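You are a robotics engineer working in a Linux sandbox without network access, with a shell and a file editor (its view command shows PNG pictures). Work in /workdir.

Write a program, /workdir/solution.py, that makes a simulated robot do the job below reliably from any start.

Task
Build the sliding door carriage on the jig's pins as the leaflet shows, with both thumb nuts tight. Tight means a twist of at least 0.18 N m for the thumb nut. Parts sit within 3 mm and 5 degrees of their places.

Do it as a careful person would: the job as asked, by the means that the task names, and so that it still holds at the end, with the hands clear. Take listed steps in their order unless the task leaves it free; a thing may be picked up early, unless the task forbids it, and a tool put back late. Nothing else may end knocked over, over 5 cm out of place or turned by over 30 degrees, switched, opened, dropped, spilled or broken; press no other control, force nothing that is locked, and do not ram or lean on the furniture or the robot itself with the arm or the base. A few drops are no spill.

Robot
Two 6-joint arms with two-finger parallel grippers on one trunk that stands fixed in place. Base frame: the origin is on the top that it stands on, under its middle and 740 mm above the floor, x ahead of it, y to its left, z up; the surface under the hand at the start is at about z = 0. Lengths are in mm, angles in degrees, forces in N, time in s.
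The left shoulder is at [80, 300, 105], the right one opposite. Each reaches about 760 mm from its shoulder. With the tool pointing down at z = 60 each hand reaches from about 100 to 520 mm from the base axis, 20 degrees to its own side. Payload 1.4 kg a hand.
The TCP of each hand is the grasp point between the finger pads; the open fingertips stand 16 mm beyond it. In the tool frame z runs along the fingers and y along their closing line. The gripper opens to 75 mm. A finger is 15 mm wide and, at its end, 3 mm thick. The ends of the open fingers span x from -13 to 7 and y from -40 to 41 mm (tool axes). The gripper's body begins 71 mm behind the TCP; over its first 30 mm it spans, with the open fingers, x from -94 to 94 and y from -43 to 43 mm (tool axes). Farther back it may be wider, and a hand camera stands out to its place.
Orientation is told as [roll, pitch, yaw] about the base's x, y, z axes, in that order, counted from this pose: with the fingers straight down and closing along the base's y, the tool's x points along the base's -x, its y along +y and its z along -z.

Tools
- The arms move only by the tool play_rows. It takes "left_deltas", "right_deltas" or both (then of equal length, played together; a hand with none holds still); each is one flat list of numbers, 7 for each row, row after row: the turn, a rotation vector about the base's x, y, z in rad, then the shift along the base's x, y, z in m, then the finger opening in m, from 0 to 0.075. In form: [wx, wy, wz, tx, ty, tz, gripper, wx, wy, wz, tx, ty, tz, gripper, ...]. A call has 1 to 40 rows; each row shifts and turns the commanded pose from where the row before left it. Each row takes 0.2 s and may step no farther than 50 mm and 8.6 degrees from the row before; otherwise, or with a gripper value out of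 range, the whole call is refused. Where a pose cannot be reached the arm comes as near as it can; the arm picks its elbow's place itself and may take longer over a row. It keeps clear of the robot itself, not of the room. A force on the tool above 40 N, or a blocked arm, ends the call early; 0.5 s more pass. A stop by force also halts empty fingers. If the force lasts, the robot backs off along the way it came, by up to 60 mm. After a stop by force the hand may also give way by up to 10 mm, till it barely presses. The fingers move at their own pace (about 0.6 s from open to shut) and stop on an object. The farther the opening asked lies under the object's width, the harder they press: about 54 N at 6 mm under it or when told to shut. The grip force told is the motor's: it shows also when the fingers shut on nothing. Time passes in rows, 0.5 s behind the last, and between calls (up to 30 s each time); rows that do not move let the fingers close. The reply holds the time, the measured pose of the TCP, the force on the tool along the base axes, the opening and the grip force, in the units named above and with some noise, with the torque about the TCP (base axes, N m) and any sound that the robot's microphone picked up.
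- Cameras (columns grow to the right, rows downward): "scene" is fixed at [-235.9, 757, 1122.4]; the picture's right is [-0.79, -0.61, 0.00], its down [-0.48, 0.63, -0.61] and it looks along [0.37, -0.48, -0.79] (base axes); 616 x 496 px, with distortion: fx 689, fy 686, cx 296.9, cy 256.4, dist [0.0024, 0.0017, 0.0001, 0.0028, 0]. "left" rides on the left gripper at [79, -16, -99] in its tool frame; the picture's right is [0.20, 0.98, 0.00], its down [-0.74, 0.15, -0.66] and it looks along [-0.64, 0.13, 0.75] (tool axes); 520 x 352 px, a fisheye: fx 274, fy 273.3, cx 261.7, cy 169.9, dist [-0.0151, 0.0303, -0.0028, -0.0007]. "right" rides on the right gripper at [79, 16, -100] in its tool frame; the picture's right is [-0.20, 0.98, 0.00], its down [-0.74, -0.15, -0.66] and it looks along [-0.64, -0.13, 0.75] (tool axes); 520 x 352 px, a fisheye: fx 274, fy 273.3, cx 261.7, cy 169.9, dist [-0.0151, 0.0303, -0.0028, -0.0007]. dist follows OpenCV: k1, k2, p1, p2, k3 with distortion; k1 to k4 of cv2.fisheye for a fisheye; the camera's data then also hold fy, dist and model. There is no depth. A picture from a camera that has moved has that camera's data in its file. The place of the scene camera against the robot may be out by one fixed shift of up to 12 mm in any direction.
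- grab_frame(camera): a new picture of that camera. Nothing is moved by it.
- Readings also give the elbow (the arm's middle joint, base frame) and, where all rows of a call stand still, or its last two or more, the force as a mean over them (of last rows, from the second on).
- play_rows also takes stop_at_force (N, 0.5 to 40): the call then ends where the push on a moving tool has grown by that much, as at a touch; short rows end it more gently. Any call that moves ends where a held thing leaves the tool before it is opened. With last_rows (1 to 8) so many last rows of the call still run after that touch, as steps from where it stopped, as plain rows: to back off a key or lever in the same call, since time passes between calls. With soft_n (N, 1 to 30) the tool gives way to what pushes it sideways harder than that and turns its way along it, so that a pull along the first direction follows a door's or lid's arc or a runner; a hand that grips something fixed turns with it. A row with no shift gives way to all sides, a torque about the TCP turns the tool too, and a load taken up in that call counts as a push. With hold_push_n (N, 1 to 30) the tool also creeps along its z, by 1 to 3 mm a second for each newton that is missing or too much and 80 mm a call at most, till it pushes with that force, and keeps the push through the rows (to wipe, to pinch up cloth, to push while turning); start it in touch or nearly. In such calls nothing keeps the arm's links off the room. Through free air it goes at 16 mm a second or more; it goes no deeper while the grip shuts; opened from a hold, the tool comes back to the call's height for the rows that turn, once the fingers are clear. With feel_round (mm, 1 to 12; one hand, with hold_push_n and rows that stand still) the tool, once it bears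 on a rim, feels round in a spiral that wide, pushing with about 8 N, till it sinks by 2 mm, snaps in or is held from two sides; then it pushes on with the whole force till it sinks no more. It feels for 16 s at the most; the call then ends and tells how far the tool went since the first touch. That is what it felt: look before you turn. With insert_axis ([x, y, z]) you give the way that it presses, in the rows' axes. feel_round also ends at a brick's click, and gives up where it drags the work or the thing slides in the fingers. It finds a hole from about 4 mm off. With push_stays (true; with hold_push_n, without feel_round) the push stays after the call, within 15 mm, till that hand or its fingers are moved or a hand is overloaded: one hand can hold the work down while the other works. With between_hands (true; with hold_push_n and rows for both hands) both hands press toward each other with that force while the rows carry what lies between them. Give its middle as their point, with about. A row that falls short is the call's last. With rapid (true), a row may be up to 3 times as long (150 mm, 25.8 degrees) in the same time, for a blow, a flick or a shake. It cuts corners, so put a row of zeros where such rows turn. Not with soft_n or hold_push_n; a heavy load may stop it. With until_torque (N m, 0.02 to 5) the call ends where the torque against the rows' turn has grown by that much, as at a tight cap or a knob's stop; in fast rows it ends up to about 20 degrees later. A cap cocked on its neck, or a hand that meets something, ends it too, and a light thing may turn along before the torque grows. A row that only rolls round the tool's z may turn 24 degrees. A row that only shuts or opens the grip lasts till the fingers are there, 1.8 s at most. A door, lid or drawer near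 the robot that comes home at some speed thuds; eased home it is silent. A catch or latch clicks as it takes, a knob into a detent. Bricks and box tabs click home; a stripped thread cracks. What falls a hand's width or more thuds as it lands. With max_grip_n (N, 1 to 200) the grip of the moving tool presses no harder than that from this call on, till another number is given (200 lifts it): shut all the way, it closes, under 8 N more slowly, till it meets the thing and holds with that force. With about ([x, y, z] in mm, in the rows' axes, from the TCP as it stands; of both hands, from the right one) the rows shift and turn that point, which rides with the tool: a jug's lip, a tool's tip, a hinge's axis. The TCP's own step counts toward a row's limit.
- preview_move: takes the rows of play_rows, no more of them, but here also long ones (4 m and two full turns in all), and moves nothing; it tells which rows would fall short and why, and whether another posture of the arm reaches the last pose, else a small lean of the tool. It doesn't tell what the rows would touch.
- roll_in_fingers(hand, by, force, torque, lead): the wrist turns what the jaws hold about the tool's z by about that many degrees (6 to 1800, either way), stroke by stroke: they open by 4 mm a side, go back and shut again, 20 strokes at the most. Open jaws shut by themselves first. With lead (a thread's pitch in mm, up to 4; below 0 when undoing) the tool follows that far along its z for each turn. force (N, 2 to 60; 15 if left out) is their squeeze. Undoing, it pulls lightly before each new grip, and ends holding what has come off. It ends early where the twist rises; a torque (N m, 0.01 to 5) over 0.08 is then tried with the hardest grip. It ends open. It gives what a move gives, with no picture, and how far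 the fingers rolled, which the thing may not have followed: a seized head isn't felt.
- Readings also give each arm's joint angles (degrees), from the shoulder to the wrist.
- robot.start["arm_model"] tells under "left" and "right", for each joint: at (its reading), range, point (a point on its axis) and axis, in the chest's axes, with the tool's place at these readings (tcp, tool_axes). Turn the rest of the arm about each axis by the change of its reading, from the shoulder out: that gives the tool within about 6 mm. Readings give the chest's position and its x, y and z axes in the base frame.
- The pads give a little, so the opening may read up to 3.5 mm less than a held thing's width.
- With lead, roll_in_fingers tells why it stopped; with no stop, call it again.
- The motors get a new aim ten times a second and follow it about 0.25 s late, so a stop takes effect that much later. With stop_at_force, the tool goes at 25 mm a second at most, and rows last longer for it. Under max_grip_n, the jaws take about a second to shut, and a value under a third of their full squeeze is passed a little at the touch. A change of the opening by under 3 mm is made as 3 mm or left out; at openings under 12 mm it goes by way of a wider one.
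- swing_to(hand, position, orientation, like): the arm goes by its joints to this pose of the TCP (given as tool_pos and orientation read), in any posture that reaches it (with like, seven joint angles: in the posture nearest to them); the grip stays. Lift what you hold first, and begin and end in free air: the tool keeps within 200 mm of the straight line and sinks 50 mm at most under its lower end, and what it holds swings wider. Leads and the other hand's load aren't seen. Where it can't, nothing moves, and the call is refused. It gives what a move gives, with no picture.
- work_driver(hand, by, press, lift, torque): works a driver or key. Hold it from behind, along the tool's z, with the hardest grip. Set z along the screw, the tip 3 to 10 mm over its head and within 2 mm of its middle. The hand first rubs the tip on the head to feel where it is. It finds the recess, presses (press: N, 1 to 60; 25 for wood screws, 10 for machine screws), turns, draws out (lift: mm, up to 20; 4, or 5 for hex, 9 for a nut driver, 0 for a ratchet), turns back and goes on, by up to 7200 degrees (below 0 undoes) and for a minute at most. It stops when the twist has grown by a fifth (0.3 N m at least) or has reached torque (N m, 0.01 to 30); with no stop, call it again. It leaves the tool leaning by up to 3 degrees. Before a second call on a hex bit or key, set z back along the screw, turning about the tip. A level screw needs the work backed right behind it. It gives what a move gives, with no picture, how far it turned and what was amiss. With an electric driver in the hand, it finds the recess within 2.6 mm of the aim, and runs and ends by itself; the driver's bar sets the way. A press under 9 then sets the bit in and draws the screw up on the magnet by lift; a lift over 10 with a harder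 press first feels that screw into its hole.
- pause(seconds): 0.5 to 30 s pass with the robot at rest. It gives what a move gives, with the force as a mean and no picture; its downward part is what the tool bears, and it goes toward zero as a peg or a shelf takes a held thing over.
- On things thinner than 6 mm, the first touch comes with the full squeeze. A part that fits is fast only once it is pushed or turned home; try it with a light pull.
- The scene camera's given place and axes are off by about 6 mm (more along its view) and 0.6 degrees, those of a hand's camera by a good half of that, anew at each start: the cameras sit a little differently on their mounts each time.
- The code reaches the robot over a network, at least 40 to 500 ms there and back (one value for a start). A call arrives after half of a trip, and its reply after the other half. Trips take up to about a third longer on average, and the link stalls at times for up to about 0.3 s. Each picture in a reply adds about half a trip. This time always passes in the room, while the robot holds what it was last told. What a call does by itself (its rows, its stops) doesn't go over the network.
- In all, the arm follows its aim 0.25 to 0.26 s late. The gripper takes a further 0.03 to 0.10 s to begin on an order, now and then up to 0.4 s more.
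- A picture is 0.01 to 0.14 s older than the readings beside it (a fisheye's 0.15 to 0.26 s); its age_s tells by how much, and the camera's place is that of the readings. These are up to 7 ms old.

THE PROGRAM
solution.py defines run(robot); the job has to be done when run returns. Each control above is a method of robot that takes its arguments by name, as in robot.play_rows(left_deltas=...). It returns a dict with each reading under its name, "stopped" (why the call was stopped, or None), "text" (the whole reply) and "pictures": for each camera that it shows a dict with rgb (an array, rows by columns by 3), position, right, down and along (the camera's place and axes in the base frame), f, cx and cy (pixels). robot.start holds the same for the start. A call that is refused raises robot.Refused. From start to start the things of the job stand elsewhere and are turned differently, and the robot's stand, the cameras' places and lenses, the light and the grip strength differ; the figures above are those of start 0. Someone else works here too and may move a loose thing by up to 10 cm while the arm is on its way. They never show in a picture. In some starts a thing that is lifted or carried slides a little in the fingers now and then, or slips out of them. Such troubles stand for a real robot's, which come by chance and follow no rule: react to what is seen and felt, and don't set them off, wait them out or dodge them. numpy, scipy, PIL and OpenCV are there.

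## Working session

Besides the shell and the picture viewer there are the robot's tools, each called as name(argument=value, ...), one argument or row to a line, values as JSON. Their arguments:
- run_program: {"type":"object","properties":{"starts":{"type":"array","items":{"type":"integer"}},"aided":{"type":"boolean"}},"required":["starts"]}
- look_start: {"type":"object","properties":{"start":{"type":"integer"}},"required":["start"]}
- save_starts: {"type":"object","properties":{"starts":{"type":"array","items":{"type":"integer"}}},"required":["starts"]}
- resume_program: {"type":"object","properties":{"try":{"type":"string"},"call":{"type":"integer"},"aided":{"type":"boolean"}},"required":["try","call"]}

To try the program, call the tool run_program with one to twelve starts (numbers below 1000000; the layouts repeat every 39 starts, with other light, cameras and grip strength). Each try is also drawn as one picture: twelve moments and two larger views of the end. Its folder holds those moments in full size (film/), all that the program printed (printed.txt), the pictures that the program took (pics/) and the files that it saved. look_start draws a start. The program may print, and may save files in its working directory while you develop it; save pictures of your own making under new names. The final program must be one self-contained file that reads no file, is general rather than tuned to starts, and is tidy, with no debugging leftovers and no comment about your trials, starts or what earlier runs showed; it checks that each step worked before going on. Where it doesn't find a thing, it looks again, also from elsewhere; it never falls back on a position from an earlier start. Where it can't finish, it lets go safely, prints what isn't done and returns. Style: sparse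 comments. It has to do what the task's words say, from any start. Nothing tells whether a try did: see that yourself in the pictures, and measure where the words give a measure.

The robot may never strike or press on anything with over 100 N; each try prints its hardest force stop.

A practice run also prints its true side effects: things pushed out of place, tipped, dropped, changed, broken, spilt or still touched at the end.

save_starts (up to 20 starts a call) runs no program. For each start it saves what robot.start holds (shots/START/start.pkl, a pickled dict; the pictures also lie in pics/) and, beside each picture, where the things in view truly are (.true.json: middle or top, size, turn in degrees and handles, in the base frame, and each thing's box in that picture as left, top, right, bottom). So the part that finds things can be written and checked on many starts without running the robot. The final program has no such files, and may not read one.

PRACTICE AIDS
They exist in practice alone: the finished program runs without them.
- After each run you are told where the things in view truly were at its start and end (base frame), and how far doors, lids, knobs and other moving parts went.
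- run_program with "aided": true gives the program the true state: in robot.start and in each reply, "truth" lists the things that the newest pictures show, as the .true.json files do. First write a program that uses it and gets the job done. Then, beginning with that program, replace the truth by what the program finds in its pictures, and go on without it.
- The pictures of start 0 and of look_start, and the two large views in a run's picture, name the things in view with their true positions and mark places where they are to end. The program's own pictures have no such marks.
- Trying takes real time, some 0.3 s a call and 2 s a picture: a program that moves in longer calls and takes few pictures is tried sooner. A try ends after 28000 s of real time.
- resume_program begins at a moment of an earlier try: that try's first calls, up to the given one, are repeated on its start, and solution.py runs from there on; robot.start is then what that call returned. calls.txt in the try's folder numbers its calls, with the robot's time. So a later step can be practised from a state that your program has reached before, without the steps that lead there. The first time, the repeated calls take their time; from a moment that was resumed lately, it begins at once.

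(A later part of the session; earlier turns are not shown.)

```bash
cd /workdir && cat src/k_*.py
```

```text
# ---------------------------------------------------------------- the job

# The leaflet's steps: the frame's place on the jig, then the other parts' places on the frame.
STEPS = {
    "frame": [(0, -11.2, 18)],
    "bush": [(s * STUD, 0, 8) for s in BOTH],
    "wheel": [(s * STUD, 0, 10.5) for s in BOTH],
    "block": [(0, 0, 8)],
    "wiper": [(-TAB, 0, 8)],
    "buffer": [(TAB, 0, 8)],
    "bar": [(0, 0, 27)],
    "nut": [(s * STUD, 0, THREAD_START) for s in BOTH],
}
TIGHT = 0.33
PATIENCE = 4000


class Job(Planner):
    def __init__(self, robot):
        super().__init__(robot)
        self.undone = [f"fitting the {kind}" for kind in STEPS] + ["tightening the nuts"]

    def build(self):
        self.persist(self.survey)
        for kind in STEPS:
            self.step(kind)
            self.undone.pop(0)
        for side in (1, -1, 1):
            self.persist(self.tighten, side)
        self.undone.pop(0)

    def withdraw(self):
        for arm in self.arms:
            with suppress(Trouble, self.robot.Refused):
                self.park(arm)

    def persist(self, action, *arguments):
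        """Tries an action until it goes through, with the hands freed after each mishap."""
        for _ in range(8):
            if max(arm.clock for arm in self.arms) > PATIENCE:
                break
            try:
                return action(*arguments)
            except (Trouble, self.robot.Refused) as trouble:
                print(f"Mishap while {self.undone[0]}: {trouble}")
            for arm in self.arms:
                with suppress(Trouble, self.robot.Refused):
                    self.free(arm)
        raise Trouble("too many mishaps")

    def open_seats(self, kind):
        parent = self.every("jig" if kind == "frame" else "frame")[0]
        return [Seat(parent, shift(*p)) for p in STEPS[kind]
                if not any(t.parent is parent and norm(t.T[:3, 3] - p) < 20 for t in self.every(kind))]

    def step(self, kind):
        for _ in range(8):
            if not self.open_seats(kind):
                return
            self.persist(self.fit, kind)
        raise Trouble(f"the {kind} does not get to its place")

    def fit(self, kind):
        if seats := self.open_seats(kind):
            choice = self.take(kind, seats)
            self.put(choice.arm, choice.seat)

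    # ------------------------------------------------------------ picking up

    def take(self, kind, seats):
        """Picks up a part for one of the seats, after two looks at it from close by."""
        last = None
        self.search([kind], 12)
        for _ in range(8):
            for thing in self.loose(kind):
                if len(thing.failures) > 1 + 3 * thing.sure:
                    self.dismiss(thing)
            if not self.loose(kind) and not self.search([kind], 20):
                self.decoys.clear()
            choice = next(iter(self.choices(kind, seats)), None)
            if not choice:
                for thing in self.loose(kind):
                    self.dismiss(thing)
                raise Trouble("it is not found within reach")
            arm, thing = choice.arm, choice.thing
            before = thing.pose()
            T = before @ choice.grasp
            close = last == (arm, thing) and norm(difference(arm.pose(), T)[3:5]) < 25
            top = apply(before, thing.shape.skin)[:, 2].max()
            try:
                self.travel(arm, arm.place(self.ladder(arm, T, top + 8 if close else max(top + 20, 55))[-1]),
                            choice.opening)
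                picture = self.look(arm)
                if thing in self.things and self.seen[thing] is None and not close:
                    thing.failures.append((arm, choice.grasp))
                    continue
                last = (arm, thing) if self.confirm(picture, thing) else None
                if last and close and norm(twist(inv(before) @ thing.pose()) * [0, 0, 30, 1, 1, 1]) < 4:
                    self.seize(choice)
                    return choice
            except Trouble:
                thing.failures.append((arm, choice.grasp))
                raise
        self.forget(thing)
        raise Trouble("it does not come into plain view")

    def confirm(self, picture, thing):
        """Whether the picture agrees that the part lies where and as it is thought to."""
        if thing not in self.things:
            return False
        if self.seen[thing] is None:
            return True
        kind, T = thing.kind, inv(picture.camera.pose()) @ thing.pose()
        if self.seen[thing]:
            _, best = (self.any_way(picture, kind, thing.pose(), thing) if thing.fallen
                       else self.either_way(picture, kind, T, thing))
            if upright(kind, inv(T) @ best) > 0.9 and ((inv(T) @ best)[0, 0] > 0.5 or kind in ROUND + ("bar",)):
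                return True
            if thing.fallen:
                self.forget(thing)
                self.plant_fallen(kind, picture, best)
                return False
        self.forget(thing)
        self.discover(picture)
        return False

    def seize(self, choice):
        arm, thing = choice.arm, choice.thing
        T = thing.pose() @ choice.grasp
        if not arm.descend(T, 0.8):
            thing.loosen(lying(thing.kind, 4))
            raise Trouble("something is under the fingers")
        arm.grip(max(choice.width - 8, 0))
        if not -4 < arm.width - choice.width < 2:
            thing.loosen(lying(thing.kind, 4))
            raise Trouble("the grip missed")
        held = nudge(twist(inv(arm.pose()) @ T) * [0, 1, 0, 1, 0, 1]) @ inv(choice.grasp)
        thing.reset(arm.tool, held, in_grip(held, 1.3, 0.7, 0.6, 0.6))
        arm.held, arm.held_width = thing, arm.width
        self.rise(arm)
        self.check_load(arm)

    def check_load(self, arm):
        """Looks at the held part and at what lies around it."""
        thing = arm.held
        if not arm.holds():
            raise Trouble("it has slipped out")
        thing.loosen(in_grip(thing.T, 0.4, 0.1, 0.05, 0.15))
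        picture = self.look(arm)
        if not self.seen[thing]:
            thing.loosen(in_grip(thing.T, 15, 2, 2, 6))
            if not self.observe(picture, thing):
                raise Trouble("it is not in the hand as it should be")

    # ------------------------------------------------------------ setting down

    def put(self, arm, seat):
        thing = arm.held
        meet, free = HEIGHTS[thing.kind] if seat.parent else (0, 15)
        turns = symmetries(thing.kind)
        cost, opening = self.rate(arm, shift(z=3) @ where(seat) @ turns @ inv(thing.T), arm.width + 1, free - 3, [thing])
        best = cost.argmin()
        if np.isinf(cost[best]):
            raise Trouble("it cannot be set down as it is held")
        seat = Seat(seat.parent, seat.T @ turns[best])

        def target(height):
            return shift(z=height) @ where(seat) @ inv(thing.T)

        self.travel(arm, arm.place(self.ladder(arm, target(free), lowest(arm.hand(arm.solve(target(free)))) + 10)[-1]))
        if seat.parent:
            self.check_load(arm)
            arm.descend(target(meet + 6), 1.0)
            self.check_load(arm)
            self.insert(arm, target, meet)
        height = self.press_home(arm, target)
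        arm.grip(opening[best])
        arm.held, thing.failures, thing.fallen = None, [], False
        high = max(height - 2.5, 0)
        thing.reset(seat.parent, seat.T, spread(1 + high, 0 if thing.kind in ROUND else 2.5, 1.0, 0.7 + high)
                    if seat.parent else lying(thing.kind, 2))
        self.rise(arm, 70)
        if seat.parent:
            self.check_seat(arm, thing, seat.T[2, 3], meet > 10 and not high)
        elif seat.T[2, 2] < 0.99:
            self.lose(thing)

    def insert(self, arm, target, meet):
        """Gets the held part started on its peg."""
        def started():
            return difference(target(0), arm.pose())[5] < meet - 2.5

        for _ in range(4):
            arm.descend(target(meet + 2), 0.35)
            arm.move(arm.toward(target(meet - 5), 3))
            for radius in (1.5, 2.5, 3.5):
                if not started():
                    arm.wiggle(radius)
            if started():
                return
            self.check_load(arm)
            arm.move(shift(z=[4, 8, 12]) @ arm.aim)
            self.check_load(arm)
        raise Trouble("it does not go onto its peg")

    def press_home(self, arm, target):
        """Lowers the held part until it bears on its seat; gives how high it seems to stand there."""
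        def height():
            return difference(target(0), arm.pose())[5]

        def stuck():
            return before - height() < 0.25 * step

        radii = [4, 3.5, 3, 2]
        for _ in range(15):
            before = height()
            step = np.clip(0.7 * before, 3, 12)
            arm.move(arm.toward(shift(z=-step) @ between(arm.pose(), target(before), 0.5), 5))
            while stuck() and height() > 2 and radii:
                arm.wiggle(radii.pop())
            if stuck() or height() < -4:
                break
        reached = height()
        arm.move([shift(z=3) @ arm.aim])
        return reached

    def check_seat(self, arm, thing, height, felt=False):
        """Looks whether a part sits as it should; if not, it counts as loose again."""
        self.look(arm)
        for yaw in (0.7, -1.4):
            T = shift(*arm.pose()[:3, 3]) @ turn(EZ, yaw) @ pose(arm.pose()[:3, :3])
            if not self.seen[thing] and np.isfinite(arm.strain(T, 0)):
                self.travel(arm, T)
                self.look(arm)
        if self.seen[thing] or felt:
            if thing.T[2, 3] < height + 2.5 and lean(thing.T) < rad(4):
                return
        thing.reset(None, thing.pose(), spread(4, 4, 3, 3))
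        thing.fallen, self.fallen[thing.kind] = True, thing.pose()[:2, 3]
        raise Trouble("it does not sit in its place")

    def free(self, arm):
        """Empties the hand, setting down what it holds, and lifts it clear."""
        if arm.holds():
            with suppress(Trouble, self.robot.Refused):
                self.rise(arm)
                spots, cost = self.spots(arm.held.kind, [arm.held])
                T = spots[:, None] @ symmetries(arm.held.kind) @ inv(arm.held.T)
                cost += arm.strain(T, 30).min(1) + norm(spots[:, :2, 3] - arm.pose()[:2, 3], axis=1) / 300
                self.put(arm, Seat(None, spots[cost.argmin()]))
        if arm.holds():
            with suppress(Trouble):
                ground = shift(z=-lowest(arm.hand(arm.joints.read))) @ arm.pose()
                self.press_home(arm, lambda height: shift(z=height) @ ground)
        if arm.width - arm.opening > 2:
            arm.grip(min(arm.width + 10, 75))
        if arm.held:
            arm.held.reset(None, arm.held.pose(), np.zeros(6))
            self.lose(arm.held)
            arm.held = None
        self.rise(arm)

    # ------------------------------------------------------------ tightening

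    def tighten(self, side):
        """Screws a nut down stroke by stroke, until it stands on the bar and resists the twist."""
        self.step("nut")
        nut = max(self.every("nut"), key=lambda t: side * t.T[0, 3])
        arm, stroke = self.strokes(nut)
        turned = turn(EZ, heading(nut.T))[:3, :3]

        def tool(T, lift):
            return shift(*nut.pose()[:3, 3] + lift * EZ) @ pose(nut.parent.pose()[:3, :3] @ turned) @ T

        def aims(poses):
            return shift(*(arm.aim - arm.reading)[:3, 3] / 2) @ arm.chain.tool(arm.solve(poses))

        self.travel(arm, tool(stroke[0], 22), 37.0)
        self.check_seat(arm, nut, THREAD_START)
        for _ in range(int(70 / NOTCH / len(stroke)) + 2):
            arm.descend(tool(stroke[0], 0), 0.8)
            arm.grip(20.0)
            if not -4 < arm.width - 28 < 2:
                nut.loosen(spread(2, 0, 1, 4))
                raise Trouble("the grip missed the nut")
            path = aims(tool(stroke, -3))
            size = 1 if nut.T[2, 3] < THREAD_END + 1.5 else len(path)
            for done in range(size, len(path) + 1, size):
                arm.move([*path[done - size:done], path[done - 1]])
                if firm := arm.torque[2] > TIGHT:
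                    break
            arm.grip(37.0)
            nut.T[2, 3] = max(nut.T[2, 3] - PITCH * done * NOTCH / (2 * np.pi), THREAD_END)
            nut.loosen(spread(0.1, 0, 0.1, 1))
            if firm:
                self.rise(arm, 75)
                self.look(arm)
                if nut.T[2, 3] > THREAD_END + 2.5:
                    raise Trouble("the nut is fast before it is down")
                return
            self.look(arm)
            arm.move(aims(tool(stroke[np.r_[len(stroke) - 1:-1:-1, 0]], 4)))
        raise Trouble("the nut does not get tight")


def run(robot):
    job = Job(robot)
    try:
        job.build()
    except Trouble as trouble:
        print(f"Stopped ({trouble}). Not done: {', '.join(job.undone)}.")
    job.withdraw()
```

```bash
cd /workdir && cat src/h_*.py
```

```text
# ---------------------------------------------------------------- what stands where

TABLE = (-300, 850), (-800, 800)
LEANING = turn(EX, rad(60))
# How many there are of each kind, and the rating from which a fit is believed.
PARTS = {"jig": (1, 1.35), "frame": (1, 1.55), "bar": (1, 1.62), "block": (1, 1.55), "wiper": (1, 1.25),
         "buffer": (1, 1.4), "wheel": (2, 1.55), "nut": (2, 1.25), "bush": (2, 1.0)}
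ORDER = [*PARTS, "rests", "leaflet"]
# The turns about x and y, in degrees, by which a part may tip over when it falls.
TIPPED = {"bush": [(0, 103)], "wheel": [(0, 90)], "nut": [(0, 90), (0, 180)],
          "block": [(0, 90), (0, -90), (-90, 0), (180, 0)], "wiper": [(90, 0), (0, 90), (0, -90)],
          "buffer": [(90, 0), (0, -90)]}


def lying(kind, across):
    """How little is known of a thing on the table; the long ones may lie on their rests."""
    if kind in ("frame", "bar"):
        return spread(4, across, across, 4)
    return spread(0.1, 0 if kind in ROUND else across * (0.5 if kind == "jig" else 2), across, 0.1)


def in_grip(T, pivot, skew, aside, down):
    """Covariance of a part at T in the tool: it is held square to the pads but may swing or sink."""
    closing, middle = T[1, :3], apply(inv(T), 10 * EZ)
    swing = rad(pivot) * np.r_[closing, np.cross(middle, closing)]
    across = aside * np.r_[0, 0, 0, np.cross(closing, EZ)]
    return np.outer(swing, swing) + np.outer(across, across) + np.diag(spread(skew, skew, 0.4 * aside, down))


class Plan:
    """A picture redrawn as seen from straight above."""

    CELL, HEIGHT, PAD = 2.5, 14.0, 70

    def __init__(self, picture, world, level=0.0):
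        self.picture, self.eye, self.level = picture, picture.camera.pose()[:3, 3] - level * EZ, level
        xs, ys = (np.arange(lo, hi, self.CELL) for lo, hi in TABLE)
        plane = grid(ys, xs, [level + self.HEIGHT]).reshape(len(ys), len(xs), 3)[..., [1, 0, 2]]
        seen = world.visible(picture, picture.camera.pose(), plane[::2, ::2], ["leaflet"])
        seen = np.kron(seen, np.ones((2, 2), bool))
        x, y, w, h = cv2.boundingRect(seen.astype(np.uint8))
        crop = np.s_[y:y + max(h, 1), x:x + max(w, 1)]
        self.plane, self.seen = plane[crop], seen[crop]
        self.uv = picture.project(apply(inv(picture.camera.pose()), self.plane))
        self.lines = ridges(picture.resample(picture.rgb, self.uv), 1.2) * self.seen

    def colour(self, name):
        return np.where(self.seen, self.picture.resample(self.picture.colour(name), self.uv), np.float32(0.15))

    def scan(self, kind, count, bare=0.25):
        """The likeliest places of a kind of thing, by colour and outline, with some bare table around."""
        shape = SHAPES[kind]
        key = next(iter(shape.patches))
        height = np.median(shape.patches[key][:, 2])
        colours = {name: self.colour(name) for name in shape.patches}
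        stride = 1 + int(shape.radius / 28)
        strength = cv2.blur(colours[key], (2 * stride + 1,) * 2)[::stride, ::stride]
        cells = np.argsort(-strength, None)[:min(4000, (strength > 0.25).sum())]
        i, j = np.multiply(np.unravel_index(cells, strength.shape), stride)
        width = self.seen.shape[1] + 2 * self.PAD
        cells = ((i + self.PAD) * width + j + self.PAD)[:, None]
        colours = {name: np.pad(c, self.PAD, constant_values=0.15).ravel() for name, c in colours.items()}
        table = np.pad(self.colour("table"), self.PAD, constant_values=0.15).ravel()
        lines = np.pad(self.lines, [(0, 0)] + [(self.PAD,) * 2] * 2).reshape(8, -1)
        rim = shape.edges[(np.abs(shape.edges[:, 0, 2] - height) < 3) & (shape.edges[:, 1, 2] == 0)]
        rim = rim[::1 + len(rim) // 120]
        around = grid(*[span(-shape.radius - 25, shape.radius + 25, 4)] * 2, [2.0])
        around = around[np.abs(shape.distance(around) - 11) < 6]

        def under(T, P, most=60):
            return cells + np.round(apply(T, P[::1 + len(P) // most]) / self.CELL).astype(int) @ (1, width, 0)

        def rate(T):
            layers = direction(apply(T, np.cross(EZ, rim[:, 1])))
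            return (sum(colours[name][under(T, P)].mean(1) * (1 if name == key else 0.25)
                        for name, P in shape.patches.items()) - colours[key][under(T, around)].mean(1)
                    + lines[layers, under(T, rim[:, 0], 999)].mean(1) * (2 if kind == "jig" else 0.7))

        yaws = [0.0] if kind in ROUND else span(0, 2 * np.pi, min(0.3, 10 / shape.radius))[1:]
        scores = np.array([rate(T) for T in turn(EZ, yaws)])
        best = scores.max(0)
        places = self.eye + (self.plane[i, j] - self.eye) * (self.eye[2] - height) / (self.eye[2] - self.HEIGHT)
        for _ in range(count):
            if best.max(initial=0) < 0.2:
                return
            k = best.argmax()
            T = turn(EZ, yaws[scores[:, k].argmax()])
            if table[under(T, around)[k]].mean() >= bare:
                yield shift(*places[k, :2], self.level) @ T
            best[norm(places - places[k], axis=1) < max(25, shape.radius / 2)] = 0


class World:
    def __init__(self, robot):
        self.robot, self.belief = robot, Belief()
        self.arms = [Arm(robot, self.belief, name) for name in ("left", "right")]
        scene = Picture(robot.start["pictures"]["scene"])
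        self.scene = Link(self.belief, None, scene.T, spread(0.5, 0.5, 7, 9))
        self.things, self.seen, self.decoys, self.fallen = [], {}, [], {}
        cells = grid(*(span(lo, hi, 22) for lo, hi in TABLE), [7.0])
        out = np.min([arm.bearing(cells)[1] for arm in self.arms], 0)
        likely = ramp(out, 50, 120) * ramp(out, 800, 450) * (0.05 + 0.95 * ramp(cells[:, 0], 0, 150))
        self.cells, self.unseen = cells[likely > 0], likely[likely > 0]

    def loose(self, kind=None):
        return [t for t in self.things if kind in (None, t.kind) and t.parent is None and t.kind != "jig"]

    def every(self, kind):
        return [t for t in self.things if t.kind == kind]

    def add(self, kind, T, variances, parent=None):
        self.things.append(Thing(self.belief, kind, T, variances, parent))
        return self.things[-1]

    def gap(self, B, skip=()):
        """For each set of balls, the least gap to the things, up to 30 mm."""
        gaps = np.full(B.shape[:-1], 30.0)
        for thing in self.things:
            if thing not in skip:
                P, skin = apply(inv(thing.pose()), B[..., :3]), thing.shape.skin
                out = np.maximum(skin.min(0) - P, P - skin.max(0))
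                near = np.maximum(np.maximum(out[..., 0], out[..., 1]), out[..., 2]) < B[..., 3] + 30
                gaps[near] = np.minimum(gaps[near], thing.shape.distance(P[near]) - B[..., 3][near])
        return gaps.min(-1)

    def prepare(self, data, arm=None):
        """Makes a picture ready for use: the robot is masked out of it."""
        picture = Picture(data)
        if arm:
            hide_fingers(picture, arm.camera.T, arm.width)
        picture.camera = arm.camera if arm else self.scene
        bulk = [POLE] + [a.spheres(a.joints.read)[:-len(HAND) - 5 if a is arm else None] for a in self.arms]
        ring = turn(EZ, span(0, 2 * np.pi, 0.6))[:, :3, 0]
        view = inv(picture.camera.pose())
        for *centre, radius in np.vstack(bulk):
            c = apply(view, centre)
            if c[2] > -0.3 * norm(c) and norm(c) > 1.3 * radius:
                across = unit(np.cross(c, EX + 0.1 * EY))
                picture.cover(c + radius * ring[:, :2] @ [across, np.cross(unit(c), across)], 3)
        for a in self.arms:
            if a is not arm:
                for P in fingers(np.vstack(FINGER_HULLS), a.width):
                    X = apply(view @ a.pose(), P)
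                    if X[:, 2].min() > 0:
                        picture.cover(X, 4)
        return picture

    def visible(self, picture, eye, P, screens):
        """Which points a camera at eye sees past the things of some kinds."""
        X = apply(inv(eye), P)
        seen = picture.clear(picture.project(X)) & (norm(X, axis=-1) < (2.6 if picture.fisheye else 3) * picture.f[0])
        for thing in self.things:
            if thing.kind in screens:
                view = inv(thing.pose())
                seen[seen] = ~thing.shape.hides(apply(view, P[seen]), apply(view, eye[:3, 3]))
        return seen

    def coverage(self, picture, eye):
        """How well a camera at eye makes out a small part at each place on the table."""
        sharpness = ramp(picture.f[0] / norm(self.cells - eye[:3, 3], axis=1), 0.4, 0.9)
        return sharpness * self.visible(picture, eye, self.cells, ["leaflet", "jig"])

    def sight(self, picture, shape, T, skip=None):
        """A fitter for a shape at about T, which knows what stands in front of it."""
        view, c, others = inv(picture.camera.pose()), apply(T, shape.centre), []
        for other in self.things:
            To = view @ other.pose()
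            co = apply(To, other.shape.centre)
            if other is not skip and norm(co - c * np.clip(co @ c / (c @ c), 0, 1)) < (
                    shape.radius + other.shape.radius):
                others.append((other.shape, To))
        return Sight(picture, shape, others)

    def observe(self, picture, thing):
        """Fits one thing to the picture and learns from it. Gives None if it is not in view."""
        for last in (False, True):
            T, J, S = self.belief.relate(picture.camera, thing)
            S = S + Sight.FLOOR * (400 if thing.kind == "leaflet" else 1)
            sight = self.sight(picture, thing.shape, T, thing)
            if sight.size(T) < 7 or sight.share(T) < 0.2:
                return None
            fit, information, support = sight.fit(T, S)
            change = twist(inv(T) @ fit)
            rating = support + min(sight.colouring(fit, fit), 0.5) / 2
            if rating < 0.53 or change @ np.linalg.solve(S, change) > 30:
                thing.doubts += sight.size(T) > 10 and sight.share(T) > 0.6
                return 0.0
            if last or norm(change[:3]) < 0.015 and norm(change[3:]) < 3:
                self.belief.update(J, S, change, information)
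                thing.doubts = 0
                thing.sure |= sight.size(T) > (9 if picture.fisheye else 12)
                return support
            self.belief.update(J, S, change)

    def follow_slide(self, picture, thing):
        """Allows for a held part having slid or swung, if the picture fits that better."""
        T, _, S = self.belief.relate(picture.camera, thing)
        S, slide = S + Sight.FLOOR, in_grip(thing.T, 7, 0.7, 0.8, 4.5)
        sight = self.sight(picture, thing.shape, T, thing)
        fit, _, support = sight.refine(T, S + slide, sight.search(T, S + slide), 5)
        if support > sight.fit(T, S)[2] + 0.1:
            thing.loosen(slide)
            thing.correct(twist(inv(T) @ fit))

    def look(self, arm=None, data=None):
        """Takes a picture, checks what is known against it and searches it for what is missing."""
        camera = arm.name if arm else "scene"
        picture = self.prepare(data or self.robot.grab_frame(camera=camera)["pictures"][camera], arm)
        self.seen = {}
        if arm and arm.held:
            self.follow_slide(picture, arm.held)
        for thing in sorted(self.things, key=lambda t: ORDER.index(t.kind)):
            self.seen[thing] = self.observe(picture, thing)
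            if arm and self.seen[thing] == 0 and thing.kind == "jig":
                arm.tool.loosen(spread(1, 1, 3, 3))
                self.seen[thing] = self.observe(picture, thing)
        for thing in self.loose():
            twin = any(t is not thing and norm(difference(t.pose(), thing.pose())[3:]) < 15
                       for t in self.every(thing.kind))
            if thing.doubts > thing.sure or twin:
                self.forget(thing)
        self.unseen *= 1 - 0.85 * self.coverage(picture, picture.camera.pose())
        self.discover(picture)
        self.things = [t for t in self.things if t.sure or t.kind not in PARTS or self.missing(t.kind)]
        return picture

    def attend(self, T, reach, weight):
        """Marks the table around a place as worth a look."""
        near = norm(self.cells[:, :2] - T[:2, 3], axis=1)
        self.unseen = np.maximum(self.unseen, weight * np.exp(-(near / reach) ** 2))

    def forget(self, thing):
        if thing in self.things:
            self.things.remove(thing)
            self.attend(thing.pose(), 110, 6 * thing.sure)

    def lose(self, thing):
        """Notes that a part has fallen from where it was last known."""
        self.fallen[thing.kind] = thing.pose()[:2, 3]
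        self.forget(thing)

    def dismiss(self, thing):
        """Forgets what cannot be taken, and keeps it from being found again for now."""
        self.decoys.append((thing.kind, thing.pose()[:2, 3]))
        self.forget(thing)

    def missing(self, kind):
        return max(PARTS[kind][0] - sum(t.sure for t in self.every(kind)), 0)

    def discover(self, picture):
        if not any(picture.fisheye or (self.seen[t] or 0) > 0.85 for t in self.every("leaflet")):
            self.find_leaflet(picture)
        view, plan = inv(picture.camera.pose()), None
        for kind in [k for k in PARTS if self.missing(k)]:
            plan = plan or Plan(picture, self)
            fits = [self.either_way(picture, kind, view @ place)
                    for place in plan.scan(kind, self.missing(kind) + 2) if self.vacant(kind, place)]
            for rating, T in sorted(fits, key=lambda f: -f[0])[:self.missing(kind)]:
                if rating > PARTS[kind][1]:
                    self.plant(kind, picture, T)
            if kind in self.fallen and picture.fisheye and self.missing(kind):
                self.hunt(picture, kind)

    def vacant(self, kind, place, kinds=PARTS.keys() | {"leaflet"}):
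        """Whether no known thing of these kinds accounts for what shows at this place."""
        if any(k == kind and norm(p - place[:2, 3]) < 25 for k, p in self.decoys):
            return False
        return all(t.shape.distance(apply(inv(t.pose()) @ place, SHAPES[kind].centre))
                   > (15 if t.kind == kind else -2) for t in self.things if t.kind in kinds)

    def rated_fit(self, picture, kind, T, S, skip):
        sight = self.sight(picture, SHAPES[kind], T, skip)
        T, _, support = sight.fit(T, S + Sight.FLOOR)
        whole = ramp(sight.share(T), 0.1, 0.5 if kind == "jig" else 0.75)
        return (support + sight.colouring(T, T)) * (0.5 + 0.5 * whole), T

    def either_way(self, picture, kind, T, skip=None):
        """Rating and pose of the better fit of a thing at about T, as it is or turned round."""
        middle = shift(*next(iter(SHAPES[kind].patches.values())).mean(0)[:2])
        turns = middle @ turn(EZ, [0] if kind in ROUND + ("bar",) else [0, np.pi]) @ inv(middle)
        return max((self.rated_fit(picture, kind, T, np.diag(lying(kind, 4)), skip) for T in T @ turns),
                   key=lambda f: f[0])

    def hunt(self, picture, kind):
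        """Looks for a fallen part in any attitude, on the table or on top of other things."""
        shape, eye, places = SHAPES[kind], picture.camera.pose()[:3, 3], []
        for level in (10,) if kind in TIPPED else (0, 20, 45):
            for place in Plan(picture, self, level).scan(kind, 4 if kind in TIPPED else 2, 0):
                place = self.landed(picture, shape, place)
                near = norm(place[:2, 3] - self.fallen[kind]) < 220 and norm(place[:3, 3] - eye) < 20 * shape.radius
                if near and self.vacant(kind, place, [kind]):
                    places.append(place)
        rating, T = max((self.any_way(picture, kind, place) for place in places), key=lambda f: f[0], default=(0, 0))
        if rating > max(PARTS[kind][1] - 0.1, 1.1):
            self.plant_fallen(kind, picture, T)
        elif rating > max(PARTS[kind][1] - 0.35, 0.95):
            self.attend(picture.camera.pose() @ T, 40, 8)

    def any_way(self, picture, kind, place, skip=None):
        """Rating and pose of the best fit of a fallen part near a place, however it lies."""
        shape, fits = SHAPES[kind], []
        for roll, pitch in rad([(0, 0), *TIPPED.get(kind, [])]):
            count = 1 if kind in ROUND and pitch % np.pi == 0 else 12 if kind in TIPPED else 2
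            for yaw in heading(place) + np.arange(count) * 2 * np.pi / count:
                T = shift(*apply(place, shape.centre)) @ turn(EZ, yaw) @ turn(EY, pitch) @ turn(EX, roll)
                T = self.landed(picture, shape, T @ shift(*-shape.centre), skip)
                S = self.askew(kind, T, skip)
                rating, T = self.rated_fit(picture, kind, inv(picture.camera.pose()) @ T, S, skip)
                fits.append((rating + (0.1 if pitch > 3 else -0.08 * bool(roll or pitch)), T))
        return max(fits, key=lambda f: f[0])

    def landed(self, picture, shape, T, skip=None):
        """The lowest pose along the line of sight at which the shape is not sunk into anything."""
        ray = picture.camera.pose()[:3, 3] - apply(T, shape.centre)
        T = pose(t=np.outer(span(0, 70, 2) - apply(T, shape.skin)[:, 2].min(), ray / ray[2])) @ T
        gaps = self.gap(balls(apply(T, thin(shape.skin, 150)))[..., None, :], [skip])
        return T[((gaps < -1.5).mean(1) < 0.04).argmax()]

    def askew(self, kind, T, skip=None):
        """Covariance of a fallen part at about T: it may lean on what is near it."""
        shape = SHAPES[kind]
        near = self.gap(balls(apply(T, shape.skin)), [skip]) < 12
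        yaw = 0 if kind in ROUND and lean(T) < 1 else 12 if kind in TIPPED else 5
        A = adjoint(inv(T) @ shift(*apply(T, shape.centre)))
        return A @ np.diag(spread(12 if near else 1.5, yaw, 2 + shape.radius / 10, 5 if near else 0.7)) @ A.T

    def find_leaflet(self, picture):
        """Tries every place on the table for a printed sheet that leans back."""
        shape, view = SHAPES["leaflet"], inv(picture.camera.pose())
        sheets = view @ flat(*grid(span(50, 800, 25), span(-600, 600, 25), span(0, 2 * np.pi, 0.17)[1:]).T) @ LEANING
        sheets = sheets[inv(sheets)[:, 2, 3] > 100]
        busy = cv2.dilate(cv2.blur(picture.ridges(1.2).max(0), (15, 15)), np.ones((9, 9)))
        printed = cv2.blur(picture.colour("paper"), (7, 7)) * ramp(busy, 0.05, 0.2)
        inside = grid(span(-195, 195, 56), span(12, 290, 56), [0])
        beside = np.vstack([grid([-245, 245], span(20, 290, 55), [0]), grid(span(-190, 190, 64), [330], [0])])
        before = apply(inv(LEANING), grid(span(-190, 190, 48), [-25], [0]))

        def level(image, poses, P, unseen):
            return piecewise(lambda T: picture.lookup(image, picture.project(apply(T, P)), unseen).mean(1), poses)

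        score = (level(printed, sheets, inside, 0.3) - 0.6 * level(printed, sheets, beside, 0.2)
                 + 0.3 * level(picture.colour("table"), sheets, before, 0.5))
        sight, A, fits = Sight(picture, shape), adjoint(inv(LEANING)), []
        for _ in range(50):
            best = sheets[score.argmax()]
            T, _, support = sight.fit(best, A @ np.diag(spread(0.7, 6, 22, 8)) @ A.T)
            if support > 0.8 and np.abs(sight.edges(T)[:, 1, :2]).sum(0).min() > 14:
                fits.append((support + min(level(printed, T[None], inside, 0.45)[0], 0.48), T))
            score[norm(twist(inv(best) @ sheets) * [0, 150, 150, 1, 1, 1], axis=1) < 50] = -1
        rating, T = max(fits, key=lambda f: f[0], default=(0, None))
        if rating > (1.36 if picture.fisheye else 1.25):
            self.things = [t for t in self.things if t.kind != "leaflet"]
            self.plant("leaflet", picture, T)

    def plant(self, kind, picture, T):
        """Enters a thing that the picture shows at T."""
        T = picture.camera.pose() @ T
        if kind == "leaflet":
            T = T @ inv(LEANING)
            foot = Link(self.belief, None, flat(*T[:2, 3], heading(T)), spread(0.1, 3, 25, 1))
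            thing = self.add(kind, LEANING, spread(0.3, 0.1, 0.1, 1), foot)
        else:
            eye = picture.camera.pose()[:3, 3]
            c = apply(T, SHAPES[kind].centre)
            p = T[:3, 3] + (c - eye) * T[2, 3] / (eye[2] - c[2])
            thing = self.add(kind, flat(*p[:2], heading(T)), lying(kind, 12))
            thing.fallen = kind in self.fallen
        self.seen[thing] = self.observe(picture, thing)
        if kind == "jig":
            thing.sure = True
            self.add("rests", np.eye(4), spread(0, 2, 6, 0), thing)
        if not thing.sure:
            self.attend(thing.pose(), 30, 12)

    def plant_fallen(self, kind, picture, T):
        T = picture.camera.pose() @ T
        S = self.askew(kind, T)
        thing = self.add(kind, T, S)
        thing.fallen = True
        self.seen[thing] = self.observe(picture, thing)
```

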